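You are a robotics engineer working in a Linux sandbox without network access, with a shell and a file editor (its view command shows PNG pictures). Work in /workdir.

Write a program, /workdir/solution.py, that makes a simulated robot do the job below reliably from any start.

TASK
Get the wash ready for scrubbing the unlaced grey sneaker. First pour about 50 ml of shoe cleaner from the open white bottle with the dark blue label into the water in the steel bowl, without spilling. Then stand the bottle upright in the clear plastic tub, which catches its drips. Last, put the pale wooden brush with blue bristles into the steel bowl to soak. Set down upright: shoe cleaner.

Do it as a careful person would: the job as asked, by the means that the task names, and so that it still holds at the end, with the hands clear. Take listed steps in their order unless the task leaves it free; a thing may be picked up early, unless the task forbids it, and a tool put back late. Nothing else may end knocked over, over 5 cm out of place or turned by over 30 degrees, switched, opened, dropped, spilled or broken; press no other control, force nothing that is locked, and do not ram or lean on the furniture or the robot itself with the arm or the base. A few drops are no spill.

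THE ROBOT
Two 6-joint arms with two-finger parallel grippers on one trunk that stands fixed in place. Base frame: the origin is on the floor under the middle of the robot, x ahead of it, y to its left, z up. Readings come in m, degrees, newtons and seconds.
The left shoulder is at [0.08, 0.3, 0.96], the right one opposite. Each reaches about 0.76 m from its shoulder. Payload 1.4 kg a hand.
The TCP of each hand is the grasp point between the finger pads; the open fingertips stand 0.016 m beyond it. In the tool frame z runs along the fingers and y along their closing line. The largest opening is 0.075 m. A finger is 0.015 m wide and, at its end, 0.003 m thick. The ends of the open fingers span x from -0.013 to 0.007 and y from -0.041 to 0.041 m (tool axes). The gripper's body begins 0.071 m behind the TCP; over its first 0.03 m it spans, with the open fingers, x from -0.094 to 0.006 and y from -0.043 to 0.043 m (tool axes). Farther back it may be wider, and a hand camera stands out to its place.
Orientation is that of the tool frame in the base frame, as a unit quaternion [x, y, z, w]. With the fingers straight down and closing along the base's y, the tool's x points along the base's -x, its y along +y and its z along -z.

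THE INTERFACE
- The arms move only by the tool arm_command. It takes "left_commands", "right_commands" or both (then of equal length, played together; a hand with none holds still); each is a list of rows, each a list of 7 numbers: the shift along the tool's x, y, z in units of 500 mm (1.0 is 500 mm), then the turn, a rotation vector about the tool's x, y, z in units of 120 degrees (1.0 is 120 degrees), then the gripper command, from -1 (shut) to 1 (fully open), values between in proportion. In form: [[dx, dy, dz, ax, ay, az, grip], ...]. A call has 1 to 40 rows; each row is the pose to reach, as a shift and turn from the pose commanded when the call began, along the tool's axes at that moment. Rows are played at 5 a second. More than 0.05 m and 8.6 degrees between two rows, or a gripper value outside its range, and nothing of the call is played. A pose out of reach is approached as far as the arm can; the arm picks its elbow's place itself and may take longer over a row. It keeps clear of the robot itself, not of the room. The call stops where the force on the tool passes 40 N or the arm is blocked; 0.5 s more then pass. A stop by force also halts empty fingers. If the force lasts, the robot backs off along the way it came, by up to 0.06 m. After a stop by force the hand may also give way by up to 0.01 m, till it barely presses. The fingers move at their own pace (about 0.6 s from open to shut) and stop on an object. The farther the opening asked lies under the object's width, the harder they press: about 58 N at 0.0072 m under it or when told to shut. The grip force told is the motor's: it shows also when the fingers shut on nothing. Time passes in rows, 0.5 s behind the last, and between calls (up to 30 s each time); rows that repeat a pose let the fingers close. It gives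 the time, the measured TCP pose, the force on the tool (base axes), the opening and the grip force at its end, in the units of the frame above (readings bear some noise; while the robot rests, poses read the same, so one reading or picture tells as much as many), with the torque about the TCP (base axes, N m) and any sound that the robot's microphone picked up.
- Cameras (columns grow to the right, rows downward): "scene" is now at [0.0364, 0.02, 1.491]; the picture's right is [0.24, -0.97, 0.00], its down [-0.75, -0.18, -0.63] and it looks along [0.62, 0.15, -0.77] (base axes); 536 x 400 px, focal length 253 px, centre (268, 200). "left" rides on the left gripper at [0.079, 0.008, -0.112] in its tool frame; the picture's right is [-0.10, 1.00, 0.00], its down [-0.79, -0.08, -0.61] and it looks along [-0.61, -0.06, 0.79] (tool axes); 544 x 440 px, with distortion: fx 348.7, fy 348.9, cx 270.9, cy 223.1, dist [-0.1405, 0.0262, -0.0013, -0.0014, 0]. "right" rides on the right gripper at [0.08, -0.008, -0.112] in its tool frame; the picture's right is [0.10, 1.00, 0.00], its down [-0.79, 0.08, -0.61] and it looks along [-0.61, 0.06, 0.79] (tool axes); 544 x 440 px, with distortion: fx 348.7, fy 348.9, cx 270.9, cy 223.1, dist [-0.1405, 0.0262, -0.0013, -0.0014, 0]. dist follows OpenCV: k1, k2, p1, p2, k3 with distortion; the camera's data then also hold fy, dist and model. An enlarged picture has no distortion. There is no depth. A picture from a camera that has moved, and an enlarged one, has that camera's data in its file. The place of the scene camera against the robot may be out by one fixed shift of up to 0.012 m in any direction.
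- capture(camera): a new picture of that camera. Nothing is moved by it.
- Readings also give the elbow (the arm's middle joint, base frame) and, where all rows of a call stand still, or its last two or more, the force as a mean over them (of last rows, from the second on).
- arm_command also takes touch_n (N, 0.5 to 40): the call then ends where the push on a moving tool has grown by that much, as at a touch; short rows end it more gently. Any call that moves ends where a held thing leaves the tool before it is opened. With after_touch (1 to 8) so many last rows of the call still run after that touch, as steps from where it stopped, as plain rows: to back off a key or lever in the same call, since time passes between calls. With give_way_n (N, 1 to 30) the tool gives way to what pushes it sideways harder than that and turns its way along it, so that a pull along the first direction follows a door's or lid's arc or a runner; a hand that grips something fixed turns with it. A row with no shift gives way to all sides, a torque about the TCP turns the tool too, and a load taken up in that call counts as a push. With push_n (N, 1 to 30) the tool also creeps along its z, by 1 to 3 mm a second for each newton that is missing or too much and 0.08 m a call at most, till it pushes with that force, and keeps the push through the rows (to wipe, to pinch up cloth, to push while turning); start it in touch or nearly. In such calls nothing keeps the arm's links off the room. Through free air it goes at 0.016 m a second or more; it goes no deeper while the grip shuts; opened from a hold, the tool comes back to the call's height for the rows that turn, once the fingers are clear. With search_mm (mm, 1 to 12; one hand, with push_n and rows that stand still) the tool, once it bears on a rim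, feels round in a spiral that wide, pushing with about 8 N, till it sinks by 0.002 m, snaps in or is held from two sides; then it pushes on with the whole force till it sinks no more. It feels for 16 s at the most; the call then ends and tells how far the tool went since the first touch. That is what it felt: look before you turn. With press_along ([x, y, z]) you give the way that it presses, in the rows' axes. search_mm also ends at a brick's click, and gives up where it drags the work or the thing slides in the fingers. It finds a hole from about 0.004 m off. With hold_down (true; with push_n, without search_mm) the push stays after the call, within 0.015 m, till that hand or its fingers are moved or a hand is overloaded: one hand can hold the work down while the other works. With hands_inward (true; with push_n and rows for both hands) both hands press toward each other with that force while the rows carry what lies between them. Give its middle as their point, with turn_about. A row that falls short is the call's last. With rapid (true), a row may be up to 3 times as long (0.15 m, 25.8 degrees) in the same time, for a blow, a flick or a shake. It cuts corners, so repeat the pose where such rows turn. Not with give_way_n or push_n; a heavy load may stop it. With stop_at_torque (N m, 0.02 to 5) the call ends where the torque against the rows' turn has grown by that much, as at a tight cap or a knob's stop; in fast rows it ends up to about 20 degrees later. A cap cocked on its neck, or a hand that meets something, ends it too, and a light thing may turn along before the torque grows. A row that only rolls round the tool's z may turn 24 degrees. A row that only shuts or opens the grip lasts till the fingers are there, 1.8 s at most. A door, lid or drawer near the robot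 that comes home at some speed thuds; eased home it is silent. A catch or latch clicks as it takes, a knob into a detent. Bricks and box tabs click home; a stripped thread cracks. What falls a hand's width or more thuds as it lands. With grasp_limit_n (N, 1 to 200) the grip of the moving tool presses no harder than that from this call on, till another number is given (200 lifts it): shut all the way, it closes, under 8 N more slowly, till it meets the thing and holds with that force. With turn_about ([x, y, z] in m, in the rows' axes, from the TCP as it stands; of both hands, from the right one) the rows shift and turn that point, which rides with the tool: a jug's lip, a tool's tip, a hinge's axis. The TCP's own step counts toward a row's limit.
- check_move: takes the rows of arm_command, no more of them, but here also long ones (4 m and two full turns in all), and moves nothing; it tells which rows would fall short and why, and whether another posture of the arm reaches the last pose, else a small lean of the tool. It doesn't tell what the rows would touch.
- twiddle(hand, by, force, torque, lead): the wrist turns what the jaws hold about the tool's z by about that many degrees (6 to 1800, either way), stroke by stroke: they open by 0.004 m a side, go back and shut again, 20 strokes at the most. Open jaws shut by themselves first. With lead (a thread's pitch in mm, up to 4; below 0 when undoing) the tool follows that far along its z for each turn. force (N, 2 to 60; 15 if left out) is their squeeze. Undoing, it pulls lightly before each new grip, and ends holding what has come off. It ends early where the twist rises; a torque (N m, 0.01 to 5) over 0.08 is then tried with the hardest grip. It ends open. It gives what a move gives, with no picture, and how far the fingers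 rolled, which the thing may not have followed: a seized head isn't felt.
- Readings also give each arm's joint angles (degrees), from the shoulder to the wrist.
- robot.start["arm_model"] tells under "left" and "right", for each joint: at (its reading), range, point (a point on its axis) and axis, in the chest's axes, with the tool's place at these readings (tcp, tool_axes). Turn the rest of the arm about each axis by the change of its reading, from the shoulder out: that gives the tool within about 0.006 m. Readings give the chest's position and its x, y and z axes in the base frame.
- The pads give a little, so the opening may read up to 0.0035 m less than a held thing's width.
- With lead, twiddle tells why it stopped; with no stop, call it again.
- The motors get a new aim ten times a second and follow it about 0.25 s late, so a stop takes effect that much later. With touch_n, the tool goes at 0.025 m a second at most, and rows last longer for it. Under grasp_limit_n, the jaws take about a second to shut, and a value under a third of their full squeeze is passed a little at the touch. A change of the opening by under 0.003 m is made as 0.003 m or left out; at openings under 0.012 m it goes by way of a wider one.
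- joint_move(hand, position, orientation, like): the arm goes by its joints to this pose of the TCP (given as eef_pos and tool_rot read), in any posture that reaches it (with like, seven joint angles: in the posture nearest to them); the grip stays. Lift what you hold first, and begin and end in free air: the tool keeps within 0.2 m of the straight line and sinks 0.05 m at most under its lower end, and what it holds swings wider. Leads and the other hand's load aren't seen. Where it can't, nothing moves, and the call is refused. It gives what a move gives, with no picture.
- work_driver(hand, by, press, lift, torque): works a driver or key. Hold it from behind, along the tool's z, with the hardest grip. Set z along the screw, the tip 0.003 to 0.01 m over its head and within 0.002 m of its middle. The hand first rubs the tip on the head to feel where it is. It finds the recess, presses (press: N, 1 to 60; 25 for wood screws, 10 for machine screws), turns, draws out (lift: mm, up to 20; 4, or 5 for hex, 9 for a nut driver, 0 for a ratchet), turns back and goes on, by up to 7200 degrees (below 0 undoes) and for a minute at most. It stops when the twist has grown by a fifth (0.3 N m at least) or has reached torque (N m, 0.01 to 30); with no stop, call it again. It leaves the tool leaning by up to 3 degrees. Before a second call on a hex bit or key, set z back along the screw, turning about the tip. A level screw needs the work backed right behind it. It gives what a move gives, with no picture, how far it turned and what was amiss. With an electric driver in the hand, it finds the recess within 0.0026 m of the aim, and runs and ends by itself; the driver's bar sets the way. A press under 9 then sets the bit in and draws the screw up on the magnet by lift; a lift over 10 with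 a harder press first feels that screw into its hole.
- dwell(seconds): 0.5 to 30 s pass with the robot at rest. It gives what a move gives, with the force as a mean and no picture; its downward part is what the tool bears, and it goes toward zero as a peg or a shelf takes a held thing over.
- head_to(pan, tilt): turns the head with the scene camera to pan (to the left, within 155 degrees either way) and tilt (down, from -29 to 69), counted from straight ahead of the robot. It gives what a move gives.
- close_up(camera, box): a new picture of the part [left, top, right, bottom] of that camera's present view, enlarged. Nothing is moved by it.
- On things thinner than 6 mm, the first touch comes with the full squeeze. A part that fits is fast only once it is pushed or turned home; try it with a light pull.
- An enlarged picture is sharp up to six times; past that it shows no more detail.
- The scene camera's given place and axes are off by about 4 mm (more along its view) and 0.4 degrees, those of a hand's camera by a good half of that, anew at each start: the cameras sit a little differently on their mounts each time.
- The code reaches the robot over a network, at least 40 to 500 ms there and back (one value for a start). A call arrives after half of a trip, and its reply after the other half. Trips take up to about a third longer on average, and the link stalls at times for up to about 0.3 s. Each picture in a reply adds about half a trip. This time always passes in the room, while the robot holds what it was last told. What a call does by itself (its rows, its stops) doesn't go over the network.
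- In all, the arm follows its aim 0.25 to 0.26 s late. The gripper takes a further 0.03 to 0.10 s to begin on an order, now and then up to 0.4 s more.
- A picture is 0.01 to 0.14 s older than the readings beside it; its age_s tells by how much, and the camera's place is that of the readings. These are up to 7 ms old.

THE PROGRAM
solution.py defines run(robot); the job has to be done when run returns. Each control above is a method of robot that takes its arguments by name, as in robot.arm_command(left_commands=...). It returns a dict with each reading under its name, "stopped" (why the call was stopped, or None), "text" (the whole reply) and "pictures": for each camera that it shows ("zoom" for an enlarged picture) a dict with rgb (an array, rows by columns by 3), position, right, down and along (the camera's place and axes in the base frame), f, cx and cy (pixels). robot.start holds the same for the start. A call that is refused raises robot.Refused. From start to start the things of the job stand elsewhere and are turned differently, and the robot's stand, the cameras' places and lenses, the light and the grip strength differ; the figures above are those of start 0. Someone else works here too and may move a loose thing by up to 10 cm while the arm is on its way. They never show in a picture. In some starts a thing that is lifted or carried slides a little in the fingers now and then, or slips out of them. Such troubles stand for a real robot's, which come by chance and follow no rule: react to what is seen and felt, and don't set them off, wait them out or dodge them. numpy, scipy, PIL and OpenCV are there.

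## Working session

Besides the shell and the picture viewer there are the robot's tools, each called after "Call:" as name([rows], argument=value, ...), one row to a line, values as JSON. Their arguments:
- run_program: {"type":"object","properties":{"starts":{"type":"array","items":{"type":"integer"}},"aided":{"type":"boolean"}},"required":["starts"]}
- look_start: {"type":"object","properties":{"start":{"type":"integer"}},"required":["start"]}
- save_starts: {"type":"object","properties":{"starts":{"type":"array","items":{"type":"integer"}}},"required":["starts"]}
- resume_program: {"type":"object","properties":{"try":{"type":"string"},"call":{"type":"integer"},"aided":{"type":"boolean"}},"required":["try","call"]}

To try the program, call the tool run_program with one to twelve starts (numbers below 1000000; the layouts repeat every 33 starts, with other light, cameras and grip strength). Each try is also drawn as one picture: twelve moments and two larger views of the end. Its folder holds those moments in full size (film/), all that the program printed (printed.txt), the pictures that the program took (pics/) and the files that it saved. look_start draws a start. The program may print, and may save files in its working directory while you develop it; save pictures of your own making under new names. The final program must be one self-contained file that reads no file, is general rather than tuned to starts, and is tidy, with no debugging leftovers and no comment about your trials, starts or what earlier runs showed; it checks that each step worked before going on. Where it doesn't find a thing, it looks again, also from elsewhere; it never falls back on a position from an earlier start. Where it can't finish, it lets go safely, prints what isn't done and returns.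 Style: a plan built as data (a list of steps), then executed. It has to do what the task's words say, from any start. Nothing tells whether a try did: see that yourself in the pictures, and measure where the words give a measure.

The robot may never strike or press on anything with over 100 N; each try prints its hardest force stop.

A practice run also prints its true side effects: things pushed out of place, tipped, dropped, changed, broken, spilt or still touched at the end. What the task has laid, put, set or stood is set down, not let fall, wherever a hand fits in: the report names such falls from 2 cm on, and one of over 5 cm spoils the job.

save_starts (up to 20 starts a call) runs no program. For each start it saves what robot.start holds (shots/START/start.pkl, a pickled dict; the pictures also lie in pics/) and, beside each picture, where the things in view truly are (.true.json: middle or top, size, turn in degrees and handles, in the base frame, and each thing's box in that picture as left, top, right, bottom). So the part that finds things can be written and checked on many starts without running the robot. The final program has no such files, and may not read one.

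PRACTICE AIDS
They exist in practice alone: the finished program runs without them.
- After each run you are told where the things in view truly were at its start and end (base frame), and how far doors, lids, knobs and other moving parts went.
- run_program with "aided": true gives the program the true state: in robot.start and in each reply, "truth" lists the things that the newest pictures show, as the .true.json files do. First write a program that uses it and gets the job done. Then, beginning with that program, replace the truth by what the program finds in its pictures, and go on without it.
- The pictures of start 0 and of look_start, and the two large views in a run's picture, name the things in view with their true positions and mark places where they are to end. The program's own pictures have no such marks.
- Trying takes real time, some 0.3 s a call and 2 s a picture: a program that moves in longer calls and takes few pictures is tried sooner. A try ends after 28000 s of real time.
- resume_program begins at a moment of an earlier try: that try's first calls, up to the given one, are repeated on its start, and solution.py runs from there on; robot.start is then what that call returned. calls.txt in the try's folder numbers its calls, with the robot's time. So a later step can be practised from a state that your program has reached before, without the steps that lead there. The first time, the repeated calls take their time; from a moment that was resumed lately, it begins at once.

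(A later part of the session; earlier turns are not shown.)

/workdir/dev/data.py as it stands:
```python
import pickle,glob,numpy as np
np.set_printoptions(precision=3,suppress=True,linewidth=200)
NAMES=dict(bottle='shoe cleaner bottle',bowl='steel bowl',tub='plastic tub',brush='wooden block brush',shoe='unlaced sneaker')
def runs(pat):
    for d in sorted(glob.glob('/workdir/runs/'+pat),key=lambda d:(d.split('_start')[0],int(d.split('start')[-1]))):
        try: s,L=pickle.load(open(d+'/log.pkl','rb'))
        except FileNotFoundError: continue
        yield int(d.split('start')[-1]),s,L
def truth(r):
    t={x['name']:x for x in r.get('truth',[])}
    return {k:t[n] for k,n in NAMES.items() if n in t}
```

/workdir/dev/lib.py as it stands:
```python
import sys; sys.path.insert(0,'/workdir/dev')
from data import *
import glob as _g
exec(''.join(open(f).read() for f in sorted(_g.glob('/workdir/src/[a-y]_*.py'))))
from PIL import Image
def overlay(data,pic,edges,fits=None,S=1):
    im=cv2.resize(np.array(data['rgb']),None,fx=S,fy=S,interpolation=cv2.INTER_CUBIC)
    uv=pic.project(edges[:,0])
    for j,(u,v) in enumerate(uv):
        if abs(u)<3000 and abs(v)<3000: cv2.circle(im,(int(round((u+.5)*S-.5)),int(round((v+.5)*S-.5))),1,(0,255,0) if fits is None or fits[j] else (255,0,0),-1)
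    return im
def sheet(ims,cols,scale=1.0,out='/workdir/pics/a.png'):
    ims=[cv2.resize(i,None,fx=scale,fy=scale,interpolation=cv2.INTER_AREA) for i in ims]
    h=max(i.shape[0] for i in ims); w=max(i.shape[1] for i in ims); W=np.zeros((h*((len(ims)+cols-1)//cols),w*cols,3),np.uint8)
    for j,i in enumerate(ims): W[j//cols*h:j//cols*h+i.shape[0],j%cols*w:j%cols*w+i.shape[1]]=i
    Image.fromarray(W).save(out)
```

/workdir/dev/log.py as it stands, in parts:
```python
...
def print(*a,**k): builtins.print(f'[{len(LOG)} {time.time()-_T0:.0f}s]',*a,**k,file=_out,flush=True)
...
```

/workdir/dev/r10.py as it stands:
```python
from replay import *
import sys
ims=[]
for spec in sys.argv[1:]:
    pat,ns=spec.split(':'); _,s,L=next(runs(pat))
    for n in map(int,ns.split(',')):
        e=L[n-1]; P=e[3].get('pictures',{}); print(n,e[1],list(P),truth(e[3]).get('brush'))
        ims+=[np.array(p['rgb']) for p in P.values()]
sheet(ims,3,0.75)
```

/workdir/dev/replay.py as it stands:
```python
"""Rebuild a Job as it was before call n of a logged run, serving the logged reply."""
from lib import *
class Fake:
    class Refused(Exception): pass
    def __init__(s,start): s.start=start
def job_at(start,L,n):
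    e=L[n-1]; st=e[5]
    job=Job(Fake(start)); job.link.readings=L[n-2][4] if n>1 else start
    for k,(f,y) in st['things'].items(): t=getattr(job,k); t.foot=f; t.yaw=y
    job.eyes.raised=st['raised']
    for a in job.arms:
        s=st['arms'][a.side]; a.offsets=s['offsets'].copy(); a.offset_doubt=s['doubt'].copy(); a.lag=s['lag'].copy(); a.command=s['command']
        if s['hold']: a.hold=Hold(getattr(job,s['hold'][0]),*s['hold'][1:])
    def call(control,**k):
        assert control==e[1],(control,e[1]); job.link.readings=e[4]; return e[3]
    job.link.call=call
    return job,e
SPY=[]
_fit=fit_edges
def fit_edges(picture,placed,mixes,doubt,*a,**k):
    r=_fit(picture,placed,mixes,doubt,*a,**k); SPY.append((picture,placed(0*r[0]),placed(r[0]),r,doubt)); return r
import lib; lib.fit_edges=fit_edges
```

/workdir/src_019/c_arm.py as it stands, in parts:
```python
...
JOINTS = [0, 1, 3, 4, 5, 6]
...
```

```bash
cd /workdir; for s in 0 5 16 10; do echo == $s; grep -E "Trouble|Done|Not done|STOP|TRUTH|drop|grip|sight|held" runs/020_start$s/notes.txt | cut -c1-250 | head -70; done
```

```text
== 0
[13 21s] sight True right shoe cleaner bottle offs [ 0.9 -0.7 -0.6 -1.8  0.4 -1.1] [-3.  5. -2.] tcp-foot [-171.  -74.  231.]
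[16 34s] sight True left shoe cleaner bottle offs [-0.6 -0.   0.1  0.2 -0.6 -1.6] [2. 7. 0.] tcp-foot [-146.   69.  221.]
[27 55s] sight True left brush offs [-0.8 -0.2  0.2  0.4 -0.9 -1.7] [3. 8. 0.] tcp-foot [-31.  17.  98.]
[29 62s] sight True left brush offs [-0.8 -0.   0.2  0.4 -0.9 -1.8] [3. 8. 0.] tcp-foot [-2.  1. 36.]
[30 66s]  grip left 0.0 0.0403 58.2
[33 82s] drop roll 35
[34 84s]  grip left 0.075 0.0749 0.0
[40 99s] after drop 85.0 [0.4354 0.1922 0.75  ] 164.5218834190528 {'name': 'wooden block brush', 'centre': [0.431, 0.181, 0.77], 'size': [0.098, 0.041, 0.044], 'yaw': 164.0, 'tilt': 85, 'foot_top_z': [0.748, 0.792]}
[45 114s] Trouble while trying to take the brush: the brush has been moved.
[54 141s] sight True left brush offs [-0.8 -0.   0.2 -0.  -1.  -1.7] [3. 9. 1.] tcp-foot [-53.  15.  71.]
[56 151s] sight False left brush offs [-0.8 -0.   0.2 -0.  -1.  -1.7] [3. 9. 1.] tcp-foot [ 1. -0. 29.]
[57 156s]  grip left 0.0 0.0433 58.3
[60 172s] drop roll 50
[61 174s]  grip left 0.075 0.0749 0.0
[104 280s] Trouble while trying to drop: the brush is not to be seen.
[145 375s] Trouble while trying to drop: the brush is not to be seen.
[154 402s] sight True left brush offs [-0.7  0.  -0.   0.1 -1.  -1.8] [ 4. 10.  1.] tcp-foot [-48. -17.  73.]
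[156 410s] sight False left brush offs [-0.7  0.  -0.   0.1 -1.  -1.8] [ 4. 10.  1.] tcp-foot [ 1. -0. 29.]
[157 415s]  grip left 0.0 0.0395 57.6
[160 428s] drop roll 50
[161 431s]  grip left 0.075 0.0749 0.1
[161 431s] Trouble while trying to drop: the left arm cannot reach there.
[168 456s] sight True left brush offs [-0.8  0.   0.   0.2 -1.1 -1.9] [3. 9. 1.] tcp-foot [-73.  -2. 113.]
[173 468s] sight True left brush offs [-0.8  0.   0.1  0.2 -1.2 -1.8] [3. 9. 2.] tcp-foot [-57. -18.  92.]
[176 475s] Trouble while trying to take the brush: the fingers do not get round the brush.
[184 523s] sight False left brush offs [-0.8  0.   0.1  0.2 -1.2 -1.8] [3. 9. 2.] tcp-foot [-93.  20. 232.]
[184 523s] Trouble while trying to take the brush: the brush is not where it was.
[197 565s] sight False left brush offs [-0.8  0.   0.1  0.2 -1.2 -1.8] [3. 9. 2.] tcp-foot [ -86. -254.   69.]
[197 565s] Trouble while trying to take the brush: the brush is not where it was.
[205 587s] Trouble while trying to take the brush: arm_command was refused: row 1 steps farther than a row can; nothing moved.
[205 587s] Trouble while trying to take the brush: arm_command was refused: row 1 steps farther than a row can; nothing moved.
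[205 588s] Trouble while trying to take the brush: arm_command was refused: row 1 steps farther than a row can; nothing moved.
[205 588s] Trouble while trying to take the brush: arm_command was refused: row 1 steps farther than a row can; nothing moved.
[205 589s] Trouble while trying to take the brush: arm_command was refused: row 1 steps farther than a row can; nothing moved.
[205 589s] Trouble while letting go: arm_command was refused: row 1 steps farther than a row can; nothing moved.
[205 589s] Not done: take the brush; drop; bring the brush within reach; take the brush; drop; bring the brush within reach; take the brush; put the brush into the bowl.
== 5
[13 24s] sight True right shoe cleaner bottle offs [ 0.2  0.5 -0.2 -0.8  0.9 -1.8] [ 6.  5. -0.] tcp-foot [-139.  -87.  222.]
[16 35s] sight True left shoe cleaner bottle offs [-0.1 -0.  -0.3 -1.3  1.7  2.5] [-0. -6. -1.] tcp-foot [-143.   47.  222.]
[24 56s] sight True left brush offs [ 0.5 -0.2 -0.1 -1.5  2.6  3.1] [-1. -2. -0.] tcp-foot [-37.   5. 101.]
[27 65s] sight True left brush offs [ 0.6 -0.1 -0.2 -1.5  2.5  3. ] [-1. -2. -1.] tcp-foot [-1. -1. 36.]
[28 69s]  grip left 0.0 0.0403 58.9
[31 85s] drop roll 35
[32 87s]  grip left 0.075 0.0749 0.0
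[36 100s] after drop 0.0 [0.3648 0.1314 0.75  ] -4.067189755823685 {'name': 'wooden block brush', 'centre': [0.355, 0.131, 0.772], 'size': [0.098, 0.041, 0.044], 'yaw': 176.0, 'tilt': 0, 'foot_top_z': [0.75, 0.794]}
[40 112s] sight True left brush offs [ 0.6  0.1 -0.4 -1.7  2.6  3. ] [-2. -2.  1.] tcp-foot [-36.   2.  94.]
[42 120s] sight True left brush offs [ 0.6 -0.  -0.3 -1.8  2.7  2.7] [-2. -3.  1.] tcp-foot [-1. -0. 37.]
[42 124s] TRUTH moved brush [0.355, 0.131, 0.772] [0.356, 0.134, 0.772] 176.0 0
[43 124s]  grip left 0.0 0.04 58.2
[46 142s] drop roll -50
[47 145s]  grip left 0.075 0.0749 0.0
[51 157s] after drop 0.0 [0.5426 0.0087 0.75  ] 29.67913623495356 {'name': 'wooden block brush', 'centre': [0.533, 0.007, 0.772], 'size': [0.098, 0.041, 0.044], 'yaw': -151.0, 'tilt': 0, 'foot_top_z': [0.75, 0.794]}
[61 177s] sight True left brush offs [ 0.3  0.4 -0.3 -2.2  2.5  2.7] [-3. -3.  2.] tcp-foot [-38. -22.  87.]
[63 184s] sight True left brush offs [ 0.3  0.4 -0.3 -2.1  2.6  2.7] [-3. -3.  2.] tcp-foot [-0. -2. 40.]
[64 189s] TRUTH moved brush [0.533, 0.007, 0.772] [0.531, 0.01, 0.772] -150.0 0
[65 189s]  grip left 0.0 0.04 59.3
[68 205s] drop roll -45
[69 207s]  grip left 0.075 0.0749 0.0
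[73 220s] after drop 0.0 [ 0.5412 -0.0122  0.75  ] 16.178070097386758 {'name': 'wooden block brush', 'centre': [0.531, -0.014, 0.772], 'size': [0.098, 0.041, 0.044], 'yaw': -164.0, 'tilt': 0, 'foot_top_z': [0.75, 0.794]}
[83 239s] sight True left brush offs [ 0.3  0.4 -0.3 -2.2  2.5  2.7] [-3. -3.  2.] tcp-foot [-34. -10. 101.]
[86 248s] sight True left brush offs [ 0.3  0.4 -0.3 -2.1  2.5  2.7] [-3. -3.  2.] tcp-foot [ 2. -0. 40.]
[87 253s] TRUTH moved brush [0.531, -0.014, 0.772] [0.53, -0.009, 0.772] -164.0 0
[88 253s]  grip left 0.0 0.0403 59.3
[90 259s] held brush foot [11.   3.5 29.7] pitch 63.8 w 0.0403 load 0.56 tilt 3.3 true tilt 1 est-true [ 1. -0.  2.]
[94 272s] held brush foot [11.9  2.9 32.6] pitch 66.4 w 0.0403 load 0.60 tilt 2.2 true tilt 1 est-true [ 3.  0. -1.]
[97 288s] TRUTH moved brush [0.515, 0.197, 0.802] [0.515, 0.201, 0.798] 168.0 68
[98 288s]  grip left 0.075 0.0749 0.0
[105 305s] Done: about 50 ml poured, the bottle is in the tub, the brush is in the bowl.
== 16
[13 21s] sight True right shoe cleaner bottle offs [-0.2  0.2 -0.  -0.6  0.1 -2.7] [-0. -5. -1.] tcp-foot [-129.  -95.  218.]
[16 32s] sight True left shoe cleaner bottle offs [-0.   0.5  0.1  0.6 -2.2 -0.2] [4. 3. 1.] tcp-foot [-151.   50.  215.]
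[21 48s] sight True left brush offs [-0.8  0.5  0.1  1.3 -3.  -1. ] [ 7. -2.  1.] tcp-foot [-32.   1.  97.]
[23 54s] sight True left brush offs [-0.9  0.4  0.1  1.4 -3.  -1. ] [ 7. -2.  1.] tcp-foot [ 1. -2. 38.]
[24 57s]  grip left 0.0 0.0401 51.6
[27 76s] drop roll 35
[28 78s]  grip left 0.075 0.075 0.0
[32 90s] after drop 0.0 [0.41   0.3205 0.75  ] 16.97650549453251 {'name': 'wooden block brush', 'centre': [0.403, 0.326, 0.772], 'size': [0.098, 0.041, 0.044], 'yaw': -163.0, 'tilt': 0, 'foot_top_z': [0.75, 0.794]}
[36 100s] sight True left brush offs [-0.7  0.6  0.   0.8 -3.3 -1. ] [ 7. -2.  3.] tcp-foot [-30. -13.  99.]
[39 109s] sight True left brush offs [-0.7  0.6  0.   0.9 -3.3 -1. ] [ 7. -2.  4.] tcp-foot [-0. -1. 36.]
[40 112s]  grip left 0.0 0.0401 52.5
[43 132s] drop roll -50
[43 135s] TRUTH moved tub [0.524, -0.153, 0.77] [0.534, -0.16, 0.77] -125.0 0
[44 135s]  grip left 0.075 0.075 0.1
[89 234s] Trouble while trying to drop: the brush is not to be seen.
[130 321s] Trouble while trying to drop: the brush is not to be seen.
[139 396s] sight False left brush offs [-0.7  0.6  0.   0.9 -3.3 -1. ] [ 7. -2.  4.] tcp-foot [ 9. 25. 97.]
[139 396s] Trouble while trying to take the brush: the brush is not where it was.
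[149 471s] sight False left brush offs [-0.7  0.6  0.   0.9 -3.3 -1. ] [ 7. -2.  4.] tcp-foot [ 12.  24. 103.]
[149 471s] Trouble while trying to take the brush: the brush is not where it was.
[159 569s] sight False left brush offs [-0.7  0.6  0.   0.9 -3.3 -1. ] [ 7. -2.  4.] tcp-foot [ 11.  26. 102.]
[159 569s] Trouble while trying to take the brush: the brush is not where it was.
[169 663s] sight False left brush offs [-0.7  0.6  0.   0.9 -3.3 -1. ] [ 7. -2.  4.] tcp-foot [ 10.  23. 104.]
[169 663s] Trouble while trying to take the brush: the brush is not where it was.
[179 760s] sight False left brush offs [-0.7  0.6  0.   0.9 -3.3 -1. ] [ 7. -2.  4.] tcp-foot [ 10.  23. 101.]
[179 760s] Trouble while trying to take the brush: the brush is not where it was.
[189 845s] sight False left brush offs [-0.7  0.6  0.   0.9 -3.3 -1. ] [ 7. -2.  4.] tcp-foot [ 10.  23. 103.]
[189 845s] Trouble while trying to take the brush: the brush is not where it was.
[199 934s] sight False left brush offs [-0.7  0.6  0.   0.9 -3.3 -1. ] [ 7. -2.  4.] tcp-foot [ 11.  23. 101.]
[199 934s] Trouble while trying to take the brush: the brush is not where it was.
[209 1025s] sight False left brush offs [-0.7  0.6  0.   0.9 -3.3 -1. ] [ 7. -2.  4.] tcp-foot [ 9. 25. 95.]
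[209 1025s] Trouble while trying to take the brush: the brush is not where it was.
[219 1111s] sight False left brush offs [-0.7  0.6  0.   0.9 -3.3 -1. ] [ 7. -2.  4.] tcp-foot [ 10.  23. 103.]
[219 1111s] Trouble while trying to take the brush: the brush is not where it was.
[219 1111s] Trouble while trying to take the brush: the left arm cannot reach there.
[221 1126s] Not done: take the brush; drop; bring the brush within reach; take the brush; drop; bring the brush within reach; take the brush; put the brush into the bowl.
== 10
[13 26s] sight True right shoe cleaner bottle offs [ 0.1  0.9  0.1  0.7  0.8 -3.4] [8. 2. 1.] tcp-foot [-130.  -85.  212.]
[16 39s] sight True left shoe cleaner bottle offs [-0.4  0.  -0.  -0.2 -0.3  2.1] [ 0.  1. -0.] tcp-foot [-145.   63.  220.]
[27 65s] sight True left brush offs [-0.5 -0.  -0.  -0.1 -0.5  2. ] [ 1.  0. -0.] tcp-foot [-32.   8.  98.]
[29 74s] sight True left brush offs [-0.4 -0.  -0.  -0.1 -0.7  2.1] [ 1.  1. -0.] tcp-foot [ 0. -0. 37.]
[30 79s]  grip left 0.0 0.0402 58.1
[33 94s] drop roll 35
[34 96s]  grip left 0.075 0.0751 0.0
[38 111s] after drop 0.0 [0.353 0.144 0.75 ] -2.372152297017566 {'name': 'wooden block brush', 'centre': [0.349, 0.145, 0.772], 'size': [0.098, 0.041, 0.044], 'yaw': 177.0, 'tilt': 0, 'foot_top_z': [0.75, 0.794]}
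[42 124s] sight True left brush offs [-0.3  0.2 -0.3 -0.3 -0.7  2.3] [1. 3. 1.] tcp-foot [-33.   5.  96.]
[44 133s] sight True left brush offs [-0.3  0.2 -0.1 -0.5 -0.7  2.2] [1. 2. 2.] tcp-foot [-2.  1. 37.]
[45 138s]  grip left 0.0 0.0402 57.9
[48 160s] drop roll -50
[49 163s]  grip left 0.075 0.0751 0.0
[49 168s] TRUTH moved brush [-0.094, -0.236, 0.064] [-0.184, -0.324, 0.022] -36.0 180
[92 278s] Trouble while trying to drop: the brush is not to be seen.
[133 386s] Trouble while trying to drop: the brush is not to be seen.
[174 507s] Trouble while trying to drop: the brush is not to be seen.
[215 628s] Trouble while trying to drop: the brush is not to be seen.
[256 747s] Trouble while trying to drop: the brush is not to be seen.
[297 870s] Trouble while trying to drop: the brush is not to be seen.
[338 987s] Trouble while trying to drop: the brush is not to be seen.
[379 1112s] Trouble while trying to drop: the brush is not to be seen.
[420 1208s] Trouble while trying to drop: the brush is not to be seen.
[461 1301s] Trouble while trying to drop: the brush is not to be seen.
[502 1403s] Trouble while trying to drop: the brush is not to be seen.
[543 1530s] Trouble while trying to drop: the brush is not to be seen.
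[543 1530s] Not done: drop; bring the brush within reach; take the brush; drop; bring the brush within reach; take the brush; put the brush into the bowl.
```

```bash
cd /workdir/dev; cat r1.py; sed -n '45,53p;128,140p' ../runs/020_start16/calls.txt | tr '\n' ';'; sed -n '38,46p;61,70p;146,152p' ../runs/020_start0/calls.txt | tr '\n' ';'; grep -E "survey" ../runs/020_start{0,16}/notes.txt | cut -c1-200 | head -30; python r10.py 020_start16:47,48,139 020_start0:43,44,45,56,64,65
```

```text
from replay import *
import sys
ims=[]
for spec in sys.argv[1:]:
    pat,n,what=spec.split(':')
    _,s,L=next(runs(pat)); job,e=job_at(s,L,int(n)); cam=e[2]['camera']; arm=getattr(job,cam)
    try:
        if what=='held': job.eyes.sight_held(arm)
        else: job.eyes.sight(arm,getattr(job,what))
    except Trouble as t: print(t)
    pic,e0,e1,(x,known,seen,fits),doubt=SPY[-1]
    print(spec,'seen',seen.sum(),'fits',fits.sum(),'chi',x@np.linalg.solve(doubt,x),x[:9]*1e3)
    d=e[3]['pictures'][cam]; ims+= [overlay(d,pic,e0),overlay(d,pic,e1,fits)]
sheet(ims,2 if len(ims)<6 else 4,1 if len(ims)<6 else .7)
45 106.8 s arm_command;46 112.0 s arm_command;47 112.0 s close_up;48 112.4 s close_up;49 112.6 s close_up;50 112.9 s close_up;51 113.4 s close_up;52 114.0 s close_up;53 114.5 s close_up;128 240.8 s close_up;129 241.1 s close_up;130 241.3 s close_up;131 241.8 s close_up;132 242.3 s close_up;133 280.8 s arm_command;134 280.8 s close_up;135 281.0 s close_up;136 281.1 s close_up;137 281.2 s close_up;138 283.8 s arm_command;139 283.9 s capture;140 290.9 s arm_command;38 77.9 s close_up;39 78.6 s close_up;40 79.3 s close_up;41 87.6 s arm_command;42 87.8 s close_up;43 88.3 s close_up;44 89.1 s close_up;45 89.7 s close_up;46 95.5 s arm_command;61 130.8 s arm_command;62 135.1 s arm_command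;63 141.4 s arm_command;64 141.6 s close_up;65 142.1 s close_up;66 142.8 s close_up;67 143.5 s close_up;68 144.2 s close_up;69 149.4 s arm_command;70 149.6 s capture;146 287.9 s close_up;147 288.5 s close_up;148 298.0 s arm_command;149 298.2 s close_up;150 298.7 s close_up;151 299.1 s close_up;152 299.4 s close_up;../runs/020_start0/notes.txt:[11 14s] survey changed [('shoe cleaner bottle', array([0.7301, 0.0501, 0.75  ])), ('steel bowl', array([0.58  , 0.1661, 0.75  ])), ('plastic tub', array([ 0.7136, -0.1565
../runs/020_start0/notes.txt:[40 99s] survey changed [('brush', array([0.4354, 0.1922, 0.75  ]))]
../runs/020_start0/notes.txt:[45 114s] survey changed [('brush', None)]
../runs/020_start0/notes.txt:[50 124s] survey changed [('brush', array([0.4355, 0.1923, 0.75  ]))]
../runs/020_start0/notes.txt:[67 188s] survey changed [('brush', None)]
../runs/020_start0/notes.txt:[108 286s] survey changed [('brush', None)]
../runs/020_start0/notes.txt:[147 379s] survey changed [('brush', array([0.4341, 0.1692, 0.75  ]))]
../runs/020_start0/notes.txt:[164 439s] survey changed [('brush', array([0.3788, 0.2237, 0.75  ]))]
../runs/020_start16/notes.txt:[11 13s] survey changed [('shoe cleaner bottle', array([0.6544, 0.0909, 0.75  ])), ('steel bowl', array([0.4802, 0.1432, 0.75  ])), ('plastic tub', array([ 0.5289, -0.158
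../runs/020_start16/notes.txt:[52 153s] survey changed [('plastic tub', array([ 0.5392, -0.1649,  0.75  ])), ('brush', None)]
../runs/020_start16/notes.txt:[93 238s] survey changed [('brush', None)]
../runs/020_start16/notes.txt:[132 324s] survey changed [('brush', array([ 0.4428, -0.1101,  0.75  ]))]
47 close_up ['zoom'] {'name': 'wooden block brush', 'centre': [0.45, -0.11, 0.772], 'size': [0.098, 0.041, 0.044], 'yaw': -137.0, 'tilt': 180, 'foot_top_z': [0.75, 0.794]}
48 close_up ['zoom'] {'name': 'wooden block brush', 'centre': [0.45, -0.11, 0.772], 'size': [0.098, 0.041, 0.044], 'yaw': -137.0, 'tilt': 180, 'foot_top_z': [0.75, 0.794]}
139 capture ['left'] {'name': 'wooden block brush', 'centre': [0.45, -0.11, 0.772], 'size': [0.098, 0.041, 0.044], 'yaw': -137.0, 'tilt': 180, 'foot_top_z': [0.75, 0.794]}
43 close_up ['zoom'] {'name': 'wooden block brush', 'centre': [0.431, 0.181, 0.77], 'size': [0.098, 0.041, 0.044], 'yaw': 164.0, 'tilt': 85, 'foot_top_z': [0.748, 0.792]}
44 close_up ['zoom'] {'name': 'wooden block brush', 'centre': [0.431, 0.181, 0.77], 'size': [0.098, 0.041, 0.044], 'yaw': 164.0, 'tilt': 85, 'foot_top_z': [0.748, 0.792]}
45 close_up ['zoom'] {'name': 'wooden block brush', 'centre': [0.431, 0.181, 0.77], 'size': [0.098, 0.041, 0.044], 'yaw': 164.0, 'tilt': 85, 'foot_top_z': [0.748, 0.792]}
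56 capture ['left'] {'name': 'wooden block brush', 'centre': [0.431, 0.181, 0.77], 'size': [0.098, 0.041, 0.044], 'yaw': 164.0, 'tilt': 85, 'foot_top_z': [0.748, 0.792]}
64 close_up ['zoom'] {'name': 'wooden block brush', 'centre': [0.421, 0.155, 0.772], 'size': [0.098, 0.041, 0.044], 'yaw': -160.0, 'tilt': 180, 'foot_top_z': [0.75, 0.794]}
65 close_up ['zoom'] {'name': 'wooden block brush', 'centre': [0.421, 0.155, 0.772], 'size': [0.098, 0.041, 0.044], 'yaw': -160.0, 'tilt': 180, 'foot_top_z': [0.75, 0.794]}
```

View /workdir/pics/a.png

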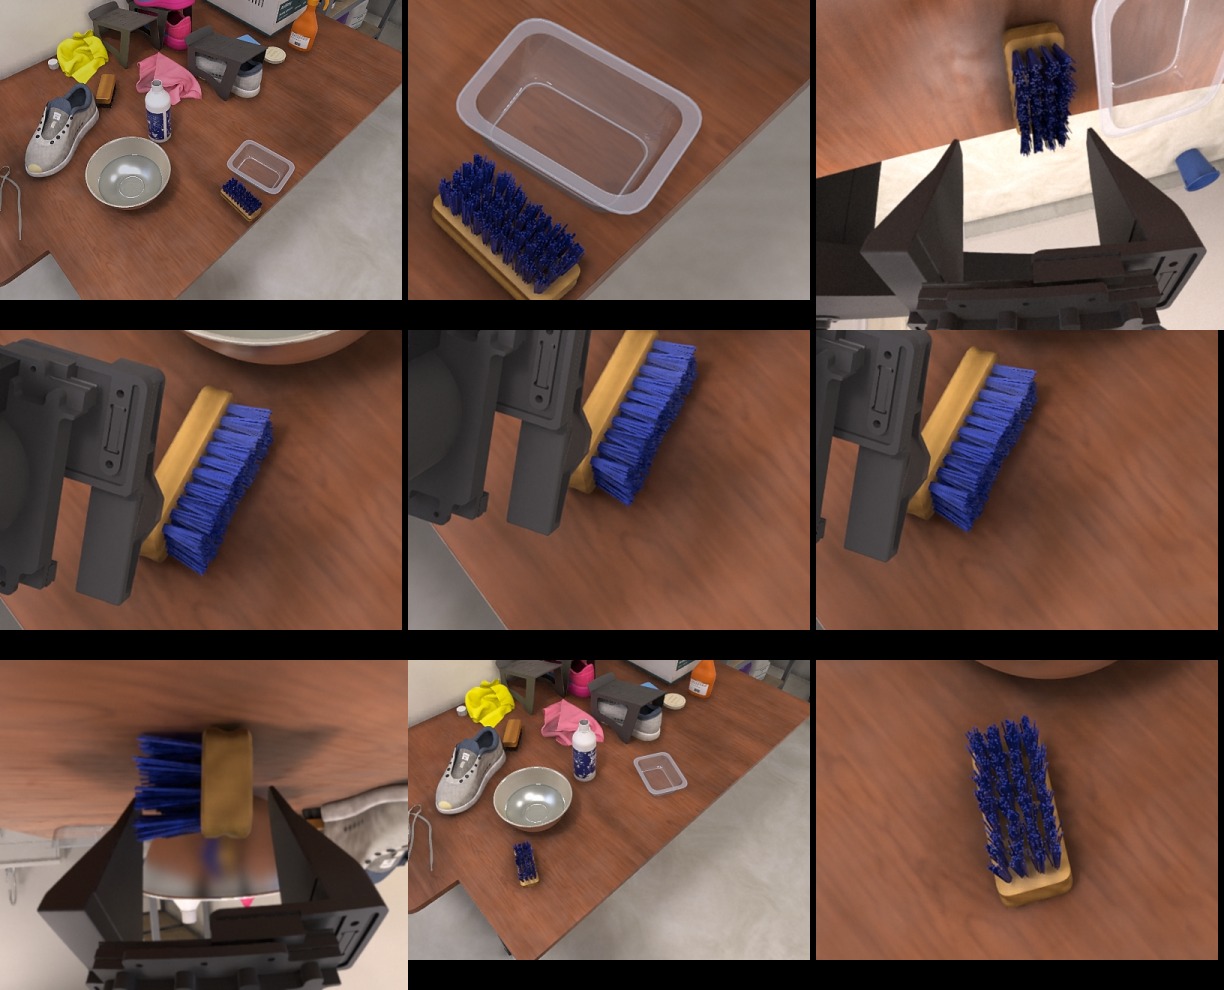

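```bash
cd /workdir/dev; cat r9.py; python r9.py 020_start0 left 160 205 | cut -c1-200;  python r9.py 020_start0 right 185 205 | cut -c1-200; sed -n '/^\[161 /,$p' ../runs/020_start0/notes.txt | cut -c1-170 | head -50
```

```text
from replay import *
import sys
_,s,L=next(runs(sys.argv[1])); side=sys.argv[2]
for e in L[int(sys.argv[3])-1:int(sys.argv[4])]:
    r=e[4]; a=e[5]['arms'][side]
    nxt=L[e[0]][5]['arms'][side] if e[0]<len(L) else a
    print(e[0],e[1],'cmd',np.degrees(nxt['command']).round(1),'read',np.array(r[side+'_joint angles'])[JOINTS],'F',r[side+'_force'],'pos',np.round(r[side+'_eef_pos'],3),'STOP' if e[3].get('stopped') else '')
160 arm_command cmd [ 48.6  46.   82.8  73.  154.8  58.2] read [ 48.6  46.2  82.8  72.8 154.2  58.6] F [-2.7, 4.6, 0.5] pos [0.392 0.125 0.876] 
161 arm_command cmd [ 48.6  46.   82.8  73.  154.8  58.2] read [ 48.6  46.2  82.8  72.7 154.2  58.1] F [0.7, -1.0, -0.3] pos [0.392 0.125 0.877] 
162 arm_command cmd [-20.9   6.9  99.5  71.5  91.1   3.1] read [-20.9   7.   99.8  71.5  91.2   3.2] F [-3.5, -1.8, -2.9] pos [0.309 0.396 0.967] 
163 close_up cmd [-20.9   6.9  99.5  71.5  91.1   3.1] read [-20.9   7.   99.8  71.5  91.2   3.2] F [-3.5, -1.8, -2.9] pos [0.309 0.396 0.967] 
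164 close_up cmd [-20.9   6.9  99.5  71.5  91.1   3.1] read [-20.9   7.   99.8  71.5  91.2   3.2] F [-3.5, -1.8, -2.9] pos [0.309 0.396 0.967] 
165 arm_command cmd [ 35.7 -38.  157.8  15.6 117.3  26.2] read [ 35.6 -38.2 157.9  15.6 117.1  26.1] F [0.7, -0.1, -0.8] pos [0.284 0.212 0.906] 
166 close_up cmd [ 35.7 -38.  157.8  15.6 117.3  26.2] read [ 35.6 -38.2 157.9  15.6 117.1  26.1] F [0.7, -0.1, -0.8] pos [0.284 0.212 0.906] 
167 arm_command cmd [ 28.8  -6.7 166.2 -26.  112.4  21. ] read [ 31.8 -25.1 163.8  -4.5 114.8  23.3] F [-1.6, -0.8, 3.0] pos [0.304 0.212 0.864] 
168 capture cmd [ 28.8  -6.7 166.2 -26.  112.4  21. ] read [ 31.8 -25.1 163.8  -4.5 114.8  23.3] F [-1.6, -0.8, 3.0] pos [0.304 0.212 0.864] 
169 arm_command cmd [ 27.3   3.7 165.6 -35.8 111.4  20. ] read [ 31.8 -23.3 162.8  -3.8 114.5  23.6] F [-1.8, 0.9, 1.7] pos [0.304 0.211 0.861] 
170 arm_command cmd [ 26.2  13.5 164.9 -45.6 110.7  19.2] read [ 31.5 -21.  161.3  -2.9 114.2  23.7] F [-0.5, -0.1, 0.9] pos [0.306 0.211 0.857] 
171 arm_command cmd [ 25.2  22.5 164.2 -55.5 110.2  18.4] read [ 32.2 -17.2 159.1  -2.4 114.5  24.7] F [-1.6, -0.3, 2.8] pos [0.309 0.205 0.853] 
172 arm_command cmd [ 17.8  56.2 155.6 -84.6 105.   13. ] read [ 32.3  -8.8 154.2  -2.1 114.2  26.2] F [-1.2, -0.7, 2.1] pos [0.32  0.195 0.842] 
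173 capture cmd [ 17.8  56.2 155.6 -84.6 105.   13. ] read [ 32.3  -8.8 154.2  -2.1 114.2  26.2] F [-1.2, -0.7, 2.1] pos [0.32  0.195 0.842] 
174 arm_command cmd [  14.9   73.1  153.6 -104.2  103.6   10.5] read [ 34.8  -4.7 151.3   2.1 114.6  30. ] F [4.1, -3.4, -1.0] pos [0.312 0.185 0.832] 
175 arm_command cmd [  11.1   88.4  152.1 -125.2  101.8    7. ] read [ 35.1  -4.  151.2   2.2 114.7  30.8] F [-1.5, 2.1, -0.4] pos [0.31  0.184 0.829] 
176 arm_command cmd [   7.1  103.6  150.5 -146.2  100.     3.2] read [ 35.1  -4.  151.2   2.2 114.7  30.8] F [-1.4, 1.8, -0.2] pos [0.31  0.184 0.829] 
177 arm_command cmd [ 32.1  70.3 121.9 -66.8 112.5  30.2] read [ 35.1  -4.  151.2   2.2 114.7  30.8] F [-0.5, 2.6, -0.7] pos [0.31  0.184 0.829] 
178 arm_command cmd [-34.8  88.4  89.1 -28.7  83.8  -9.2] read [-53.7  22.4 119.4  12.1  95.2 -37.5] F [-3.0, -1.4, -0.2] pos [0.258 0.641 0.821] 
179 close_up cmd [-34.8  88.4  89.1 -28.7  83.8  -9.2] read [-53.7  22.4 119.4  12.1  95.2 -37.5] F [-3.0, -1.4, -0.2] pos [0.258 0.641 0.821] 
180 arm_command cmd [-18.6  34.6 123.4 -58.4  96.6 -11.9] read [-18.7   6.2  93.7  11.2 100.6 -31.4] F [5.6, 1.2, 1.1] pos [0.52  0.512 1.121] 
181 arm_command cmd [ 30.4  31.5 144.9 -59.7 107.7  22.7] read [ 34.2 -15.1 122.   33.9 110.8  23.1] F [-0.2, -0.5, 0.3] pos [0.35  0.156 0.993] 
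182 close_up cmd [ 30.4  31.5 144.9 -59.7 107.7  22.7] read [ 34.2 -15.1 122.   33.9 110.8  23.1] F [-0.2, -0.5, 0.3] pos [0.35  0.156 0.993] 
183 arm_command cmd [  24.    56.3  161.  -105.8  104.3   18.1] read [ 26.2 -43.4 141.7  35.5 107.6  14.5] F [-0.1, 1.3, -1.7] pos [0.284 0.234 0.982] 
184 capture cmd [  24.    56.3  161.  -105.8  104.3   18.1] read [ 26.2 -43.4 141.7  35.5 107.6  14.5] F [-0.1, 1.3, -1.7] pos [0.284 0.234 0.982] 
185 arm_command cmd [ 52.1  43.3 104.1 -22.7 120.8  38.9] read [ 57.3  21.6  87.4  43.  117.9  48.2] F [-0.8, 1.7, 0.2] pos [ 0.346 -0.056  0.96 ] 
186 arm_command cmd [-24.9  62.5 101.7 -12.3  87.5   0.5] read [ 60.2  24.7 115.   15.7 113.   54.9] F [0.4, 0.0, 1.8] pos [ 0.292 -0.042  0.822] 
187 close_up cmd [-24.9  62.5 101.7 -12.3  87.5   0.5] read [ 60.2  24.7 115.   15.7 113.   54.9] F [0.4, 0.0, 1.8] pos [ 0.292 -0.042  0.822] 
188 close_up cmd [-24.9  62.5 101.7 -12.3  87.5   0.5] read [ 60.2  24.7 115.   15.7 113.   54.9] F [0.4, 0.0, 1.8] pos [ 0.292 -0.042  0.822] 
189 close_up cmd [-24.9  62.5 101.7 -12.3  87.5   0.5] read [ 60.2  24.7 115.   15.7 113.   54.9] F [0.4, 0.0, 1.8] pos [ 0.292 -0.042  0.822] 
190 close_up cmd [-24.9  62.5 101.7 -12.3  87.5   0.5] read [ 60.2  24.7 115.   15.7 113.   54.9] F [0.4, 0.0, 1.8] pos [ 0.292 -0.042  0.822] 
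191 arm_command cmd [  5.9   4.2 159.4 -44.9 106.8   9. ] read [ 60.5  25.1 115.1  15.7 112.9  55. ] F [-0.3, 3.1, 1.6] pos [ 0.29  -0.042  0.819] 
192 close_up cmd [  5.9   4.2 159.4 -44.9 106.8   9. ] read [ 60.5  25.1 115.1  15.7 112.9  55. ] F [-0.3, 3.1, 1.6] pos [ 0.29  -0.042  0.819] 
193 close_up cmd [  5.9   4.2 159.4 -44.9 106.8   9. ] read [ 60.5  25.1 115.1  15.7 112.9  55. ] F [-0.3, 3.1, 1.6] pos [ 0.29  -0.042  0.819] 
194 close_up cmd [  5.9   4.2 159.4 -44.9 106.8   9. ] read [ 60.5  25.1 115.1  15.7 112.9  55. ] F [-0.3, 3.1, 1.6] pos [ 0.29  -0.042  0.819] 
195 close_up cmd [  5.9   4.2 159.4 -44.9 106.8   9. ] read [ 60.5  25.1 115.1  15.7 112.9  55. ] F [-0.3, 3.1, 1.6] pos [ 0.29  -0.042  0.819] 
196 arm_command cmd [ -8.5   9.7 176.1 -80.7 103.   -3.6] read [ 60.5  25.1 115.   15.7 112.9  55. ] F [-1.0, 2.6, 0.5] pos [ 0.29  -0.042  0.819] 
197 capture cmd [ -8.5   9.7 176.1 -80.7 103.   -3.6] read [ 60.5  25.1 115.   15.7 112.9  55. ] F [-1.0, 2.6, 0.5] pos [ 0.29  -0.042  0.819] 
198 arm_command cmd [ 22.1  14.  121.4 -16.  107.1  30.6] read [ 60.6  25.1 115.   15.7 112.9  55. ] F [-1.2, 1.6, 0.9] pos [ 0.289 -0.042  0.819] 
199 arm_command cmd [-64.8   2.9 116.4  19.6  83.2 -27.1] read [ 60.6  25.1 115.   15.7 112.9  55. ] F [-0.8, 1.2, 1.0] pos [ 0.289 -0.042  0.819] 
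200 close_up cmd [-64.8   2.9 116.4  19.6  83.2 -27.1] read [ 60.6  25.1 115.   15.7 112.9  55. ] F [-0.8, 1.2, 1.0] pos [ 0.289 -0.042  0.819] 
201 close_up cmd [-64.8   2.9 116.4  19.6  83.2 -27.1] read [ 60.6  25.1 115.   15.7 112.9  55. ] F [-0.8, 1.2, 1.0] pos [ 0.289 -0.042  0.819] 
202 close_up cmd [-64.8   2.9 116.4  19.6  83.2 -27.1] read [ 60.6  25.1 115.   15.7 112.9  55. ] F [-0.8, 1.2, 1.0] pos [ 0.289 -0.042  0.819] 
203 close_up cmd [-64.8   2.9 116.4  19.6  83.2 -27.1] read [ 60.6  25.1 115.   15.7 112.9  55. ] F [-0.8, 1.2, 1.0] pos [ 0.289 -0.042  0.819] 
204 arm_command cmd [-34.  -55.8 174.5 -13.1 102.6 -18.6] read [ 71.8  74.9  18.4  43.9 121.2  54.9] F [-0.7, 5.6, 1.3] pos [ 0.32  -0.313  0.884] 
205 close_up cmd [-34.  -55.8 174.5 -13.1 102.6 -18.6] read [ 71.8  74.9  18.4  43.9 121.2  54.9] F [-0.7, 5.6, 1.3] pos [ 0.32  -0.313  0.884] 
185 arm_command cmd [-24.6  10.1  96.6  74.4  89.7   0.5] read [-24.8  10.2  96.4  74.6  89.7   0.6] F [-0.6, 0.2, 0.1] pos [ 0.305 -0.412  0.968] 
186 arm_command cmd [-24.6  10.1  96.6  74.4  89.7   0.5] read [-24.8  10.2  96.4  74.6  89.7   0.6] F [-0.2, 0.0, -0.8] pos [ 0.305 -0.412  0.968] 
187 close_up cmd [-24.6  10.1  96.6  74.4  89.7   0.5] read [-24.8  10.2  96.4  74.6  89.7   0.6] F [-0.2, 0.0, -0.8] pos [ 0.305 -0.412  0.968] 
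188 close_up cmd [-24.6  10.1  96.6  74.4  89.7   0.5] read [-24.8  10.2  96.4  74.6  89.7   0.6] F [-0.2, 0.0, -0.8] pos [ 0.305 -0.412  0.968] 
189 close_up cmd [-24.6  10.1  96.6  74.4  89.7   0.5] read [-24.8  10.2  96.4  74.6  89.7   0.6] F [-0.2, 0.0, -0.8] pos [ 0.305 -0.412  0.968] 
190 close_up cmd [-24.6  10.1  96.6  74.4  89.7   0.5] read [-24.8  10.2  96.4  74.6  89.7   0.6] F [-0.2, 0.0, -0.8] pos [ 0.305 -0.412  0.968] 
191 arm_command cmd [-24.6  10.1  96.6  74.4  89.7   0.5] read [-24.8  10.2  96.4  74.6  89.7   0.6] F [-1.3, 0.7, 0.0] pos [ 0.305 -0.412  0.968] 
192 close_up cmd [-24.6  10.1  96.6  74.4  89.7   0.5] read [-24.8  10.2  96.4  74.6  89.7   0.6] F [-1.3, 0.7, 0.0] pos [ 0.305 -0.412  0.968] 
193 close_up cmd [-24.6  10.1  96.6  74.4  89.7   0.5] read [-24.8  10.2  96.4  74.6  89.7   0.6] F [-1.3, 0.7, 0.0] pos [ 0.305 -0.412  0.968] 
194 close_up cmd [-24.6  10.1  96.6  74.4  89.7   0.5] read [-24.8  10.2  96.4  74.6  89.7   0.6] F [-1.3, 0.7, 0.0] pos [ 0.305 -0.412  0.968] 
195 close_up cmd [-24.6  10.1  96.6  74.4  89.7   0.5] read [-24.8  10.2  96.4  74.6  89.7   0.6] F [-1.3, 0.7, 0.0] pos [ 0.305 -0.412  0.968] 
196 arm_command cmd [-24.6  10.1  96.6  74.4  89.7   0.5] read [-24.8  10.2  96.4  74.6  89.7   0.6] F [-0.3, -0.3, -0.7] pos [ 0.305 -0.412  0.968] 
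197 capture cmd [-24.6  10.1  96.6  74.4  89.7   0.5] read [-24.8  10.2  96.4  74.6  89.7   0.6] F [-0.3, -0.3, -0.7] pos [ 0.305 -0.412  0.968] 
198 arm_command cmd [-24.6  10.1  96.6  74.4  89.7   0.5] read [-24.8  10.2  96.4  74.6  89.7   0.6] F [-0.4, 0.0, -0.3] pos [ 0.306 -0.412  0.968] 
199 arm_command cmd [-24.6  10.1  96.6  74.4  89.7   0.5] read [-24.8  10.2  96.4  74.6  89.7   0.6] F [-0.7, 0.4, 0.0] pos [ 0.306 -0.412  0.968] 
200 close_up cmd [-24.6  10.1  96.6  74.4  89.7   0.5] read [-24.8  10.2  96.4  74.6  89.7   0.6] F [-0.7, 0.4, 0.0] pos [ 0.306 -0.412  0.968] 
201 close_up cmd [-24.6  10.1  96.6  74.4  89.7   0.5] read [-24.8  10.2  96.4  74.6  89.7   0.6] F [-0.7, 0.4, 0.0] pos [ 0.306 -0.412  0.968] 
202 close_up cmd [-24.6  10.1  96.6  74.4  89.7   0.5] read [-24.8  10.2  96.4  74.6  89.7   0.6] F [-0.7, 0.4, 0.0] pos [ 0.306 -0.412  0.968] 
203 close_up cmd [-24.6  10.1  96.6  74.4  89.7   0.5] read [-24.8  10.2  96.4  74.6  89.7   0.6] F [-0.7, 0.4, 0.0] pos [ 0.306 -0.412  0.968] 
204 arm_command cmd [-24.6  10.1  96.6  74.4  89.7   0.5] read [-24.8  10.2  96.4  74.6  89.7   0.6] F [-0.4, 0.4, 0.7] pos [ 0.305 -0.412  0.968] 
205 close_up cmd [-24.6  10.1  96.6  74.4  89.7   0.5] read [-24.8  10.2  96.4  74.6  89.7   0.6] F [-0.4, 0.4, 0.7] pos [ 0.305 -0.412  0.968] 
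[161 431s]  grip left 0.075 0.0749 0.1
[161 431s] move raised the left arm cannot reach there
[161 431s] Trouble while trying to drop: the left arm cannot reach there.
[164 439s] survey changed [('brush', array([0.3788, 0.2237, 0.75  ]))]
[164 440s] == done shift
[167 453s]  move left err [-18.   0.  41.] rot [ 0.  -0.2  0.2] 
[168 456s] sight True left brush offs [-0.8  0.   0.   0.2 -1.1 -1.9] [3. 9. 1.] tcp-foot [-73.  -2. 113.]
[169 459s]  move left err [-19.  -2.  37.] rot [0.4 1.3 0.1] 
[170 461s]  move left err [-17.  -3.  34.] rot [1.  2.8 0.3] 
[171 463s]  move left err [-14.  -9.  30.] rot [1.6 4.5 0.5] 
[172 465s]  move left err [-56. -19.  64.] rot [2.3 7.8 1.2] 
[173 468s] sight True left brush offs [-0.8  0.   0.1  0.2 -1.2 -1.8] [3. 9. 2.] tcp-foot [-57. -18.  92.]
[174 472s]  move left err [-66. -28.  53.] rot [ 3.  12.   1.9] 
[175 474s]  move left err [-67. -29.  51.] rot [ 2.9 12.5  2.2] 
[176 475s]  move left err [-67. -29.  51.] rot [ 2.9 12.5  2.2] 
[176 475s] take raised the fingers do not get round the brush
[176 475s] Trouble while trying to take the brush: the fingers do not get round the brush.
[177 477s]  move left err [  73.    8. -145.] rot [0. 0. 0.] 
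[179 490s] == done shift
[183 516s]  move left err [-39.  20. 159.] rot [ 2.   1.8 -4.5] 
[184 523s] sight False left brush offs [-0.8  0.   0.1  0.2 -1.2 -1.8] [3. 9. 2.] tcp-foot [-93.  20. 232.]
[184 523s] take raised the brush is not where it was
[184 523s] Trouble while trying to take the brush: the brush is not where it was.
[185 535s]  move left err [ 153. -292. -152.] rot [-4.6 11.   0.1] 
[190 544s] == done shift
[196 561s]  move left err [ -32. -254.   -4.] rot [-6.3 19.1 -4.6] 
[197 565s] sight False left brush offs [-0.8  0.   0.1  0.2 -1.2 -1.8] [3. 9. 2.] tcp-foot [ -86. -254.   69.]
[197 565s] take raised the brush is not where it was
[197 565s] Trouble while trying to take the brush: the brush is not where it was.
[198 570s]  move left err [  61.  -17. -152.] rot [-0.   0.  -0.1] 
[203 578s] == done shift
[205 587s] move raised arm_command was refused: row 1 steps farther than a row can; nothing moved
[205 587s] take raised arm_command was refused: row 1 steps farther than a row can; nothing moved
[205 587s] Trouble while trying to take the brush: arm_command was refused: row 1 steps farther than a row can; nothing moved.
[205 587s] move raised arm_command was refused: row 1 steps farther than a row can; nothing moved
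[205 587s] Trouble while trying to take the brush: arm_command was refused: row 1 steps farther than a row can; nothing moved.
[205 588s] Trouble while trying to take the brush: arm_command was refused: row 1 steps farther than a row can; nothing moved.
[205 588s] Trouble while trying to take the brush: arm_command was refused: row 1 steps farther than a row can; nothing moved.
[205 589s] Trouble while trying to take the brush: arm_command was refused: row 1 steps farther than a row can; nothing moved.
[205 589s] Trouble while letting go: arm_command was refused: row 1 steps farther than a row can; nothing moved.
[205 589s] Not done: take the brush; drop; bring the brush within reach; take the brush; drop; bring the brush within reach; take the brush; put the brush into the bowl.
```

```bash
cd /workdir/dev; python - <<'EOF'
from lib import *
import re
E=[]
for f in glob.glob('/workdir/runs/01[59]*/notes.txt')+['/workdir/runs/020_start%d/notes.txt'%k for k in(5,10,16)]:
    for l in open(f):
        m=re.search(r'move \w+ err \[(.*?)\] rot \[(.*?)\]',l)
        if m: E.append((np.linalg.norm(np.array(m[1].split(),float)).round(),np.linalg.norm(np.array(m[2].split(),float)).round(1),f.split('/')[-2],l[:12]))
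print(sorted(E)[-8:]); print(sorted(E,key=lambda e:e[1])[-5:])
for pat in('019*','020*'):
  for i,s,L in runs(pat):
    J=np.array([[np.array(e[4][sd+'_joint angles'])[JOINTS] for sd in('left','right')] for e in L]).reshape(-1,6)
    lag=np.array([[e[5]['arms'][sd]['lag'][7:] for sd in('left','right')] for e in L if e[5]]).reshape(-1,6)
    print(pat,i,J.min(0).round(),J.max(0).round(),'bias',np.degrees(np.abs(lag).max(0)).round(1))
print(np.array(s['arm_model']['left']['range']))
EOF
```

```text
[(np.float64(23.0), np.float64(3.1), '015_start1', '[52 173s]  m'), (np.float64(24.0), np.float64(2.6), '015_start1', '[83 287s]  m'), (np.float64(27.0), np.float64(2.9), '015_start4', '[74 252s]  m'), (np.float64(28.0), np.float64(3.1), '015_start1', '[46 151s]  m'), (np.float64(29.0), np.float64(3.2), '015_start4', '[62 209s]  m'), (np.float64(35.0), np.float64(4.5), '015_start1', '[85 295s]  m'), (np.float64(39.0), np.float64(4.4), '015_start4', '[99 347s]  m'), (np.float64(42.0), np.float64(5.5), '015_start1', '[48 159s]  m')]
[(np.float64(23.0), np.float64(3.1), '015_start1', '[52 173s]  m'), (np.float64(29.0), np.float64(3.2), '015_start4', '[62 209s]  m'), (np.float64(39.0), np.float64(4.4), '015_start4', '[99 347s]  m'), (np.float64(35.0), np.float64(4.5), '015_start1', '[85 295s]  m'), (np.float64(42.0), np.float64(5.5), '015_start1', '[48 159s]  m')]
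019* 1 [-23.   7.  33. -34.  75. -83.] [ 37.  76. 114.  79. 109.   6.] bias [0.2 0.8 0.4 0.7 0.2 0.3]
019* 4 [-23.   6.  34. -53.  73. -88.] [ 39.  74. 118.  75.  91.   1.] bias [0.1 0.3 0.3 0.6 0.1 0.1]
019* 6 [-25.   5.  34. -40.  58. -86.] [ 43.  79. 118.  73. 104.   6.] bias [0.2 0.7 0.7 1.1 0.3 0.2]
019* 9 [-25.  -1.  36. -48.  84. -90.] [ 48.  72. 123.  81. 120.  69.] bias [0.1 0.3 0.3 0.6 0.1 0.1]
019* 12 [-23.   8.  33. -59.  82. -85.] [ 41.  77. 117.  72.  90.   4.] bias [0.1 0.5 0.4 0.6 0.2 0.1]
019* 26 [-23.   7.  34. -37.  77. -88.] [ 42.  76. 112.  72.  92.   0.] bias [0.1 0.5 0.4 0.9 0.1 0.1]
019* 27 [-24.   8.  37. -50.  84. -86.] [ 46.  76. 136.  72. 110.   7.] bias [0.1 0.5 0.3 0.6 0.1 0.1]
019* 31 [ -24.    7.   33.  -51.   48. -110.] [ 41.  74. 107.  86. 104.   7.] bias [0.2 0.7 1.1 1.1 0.3 0.2]
020* 0 [-54. -43.  18. -41.  89. -38.] [ 72.  75. 164.  75. 156.  59.] bias [ 79.8  99.3  18.6 121.8  14.9  51. ]
020* 5 [-24. -10.  36. -18.  51.  -3.] [ 59.  71. 135.  79. 132.  72.] bias [0.1 0.3 0.2 0.3 0.2 0.1]
020* 10 [-24. -13.  46.  -9.  59.  -2.] [ 64.  52. 138.  74. 134.  46.] bias [0.1 0.2 0.3 0.3 0.2 0.2]
020* 16 [-23. -16.  35. -27.  72. -99.] [ 59.  62. 139.  84. 135.  69.] bias [0.2 0.2 0.2 0.2 0.2 0.2]
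[[-148.  173.]
 [ -88.  118.]
 [   0.    0.]
 [   2.  175.]
 [ -88.   88.]
 [   2.  178.]
 [-118.  118.]]
```

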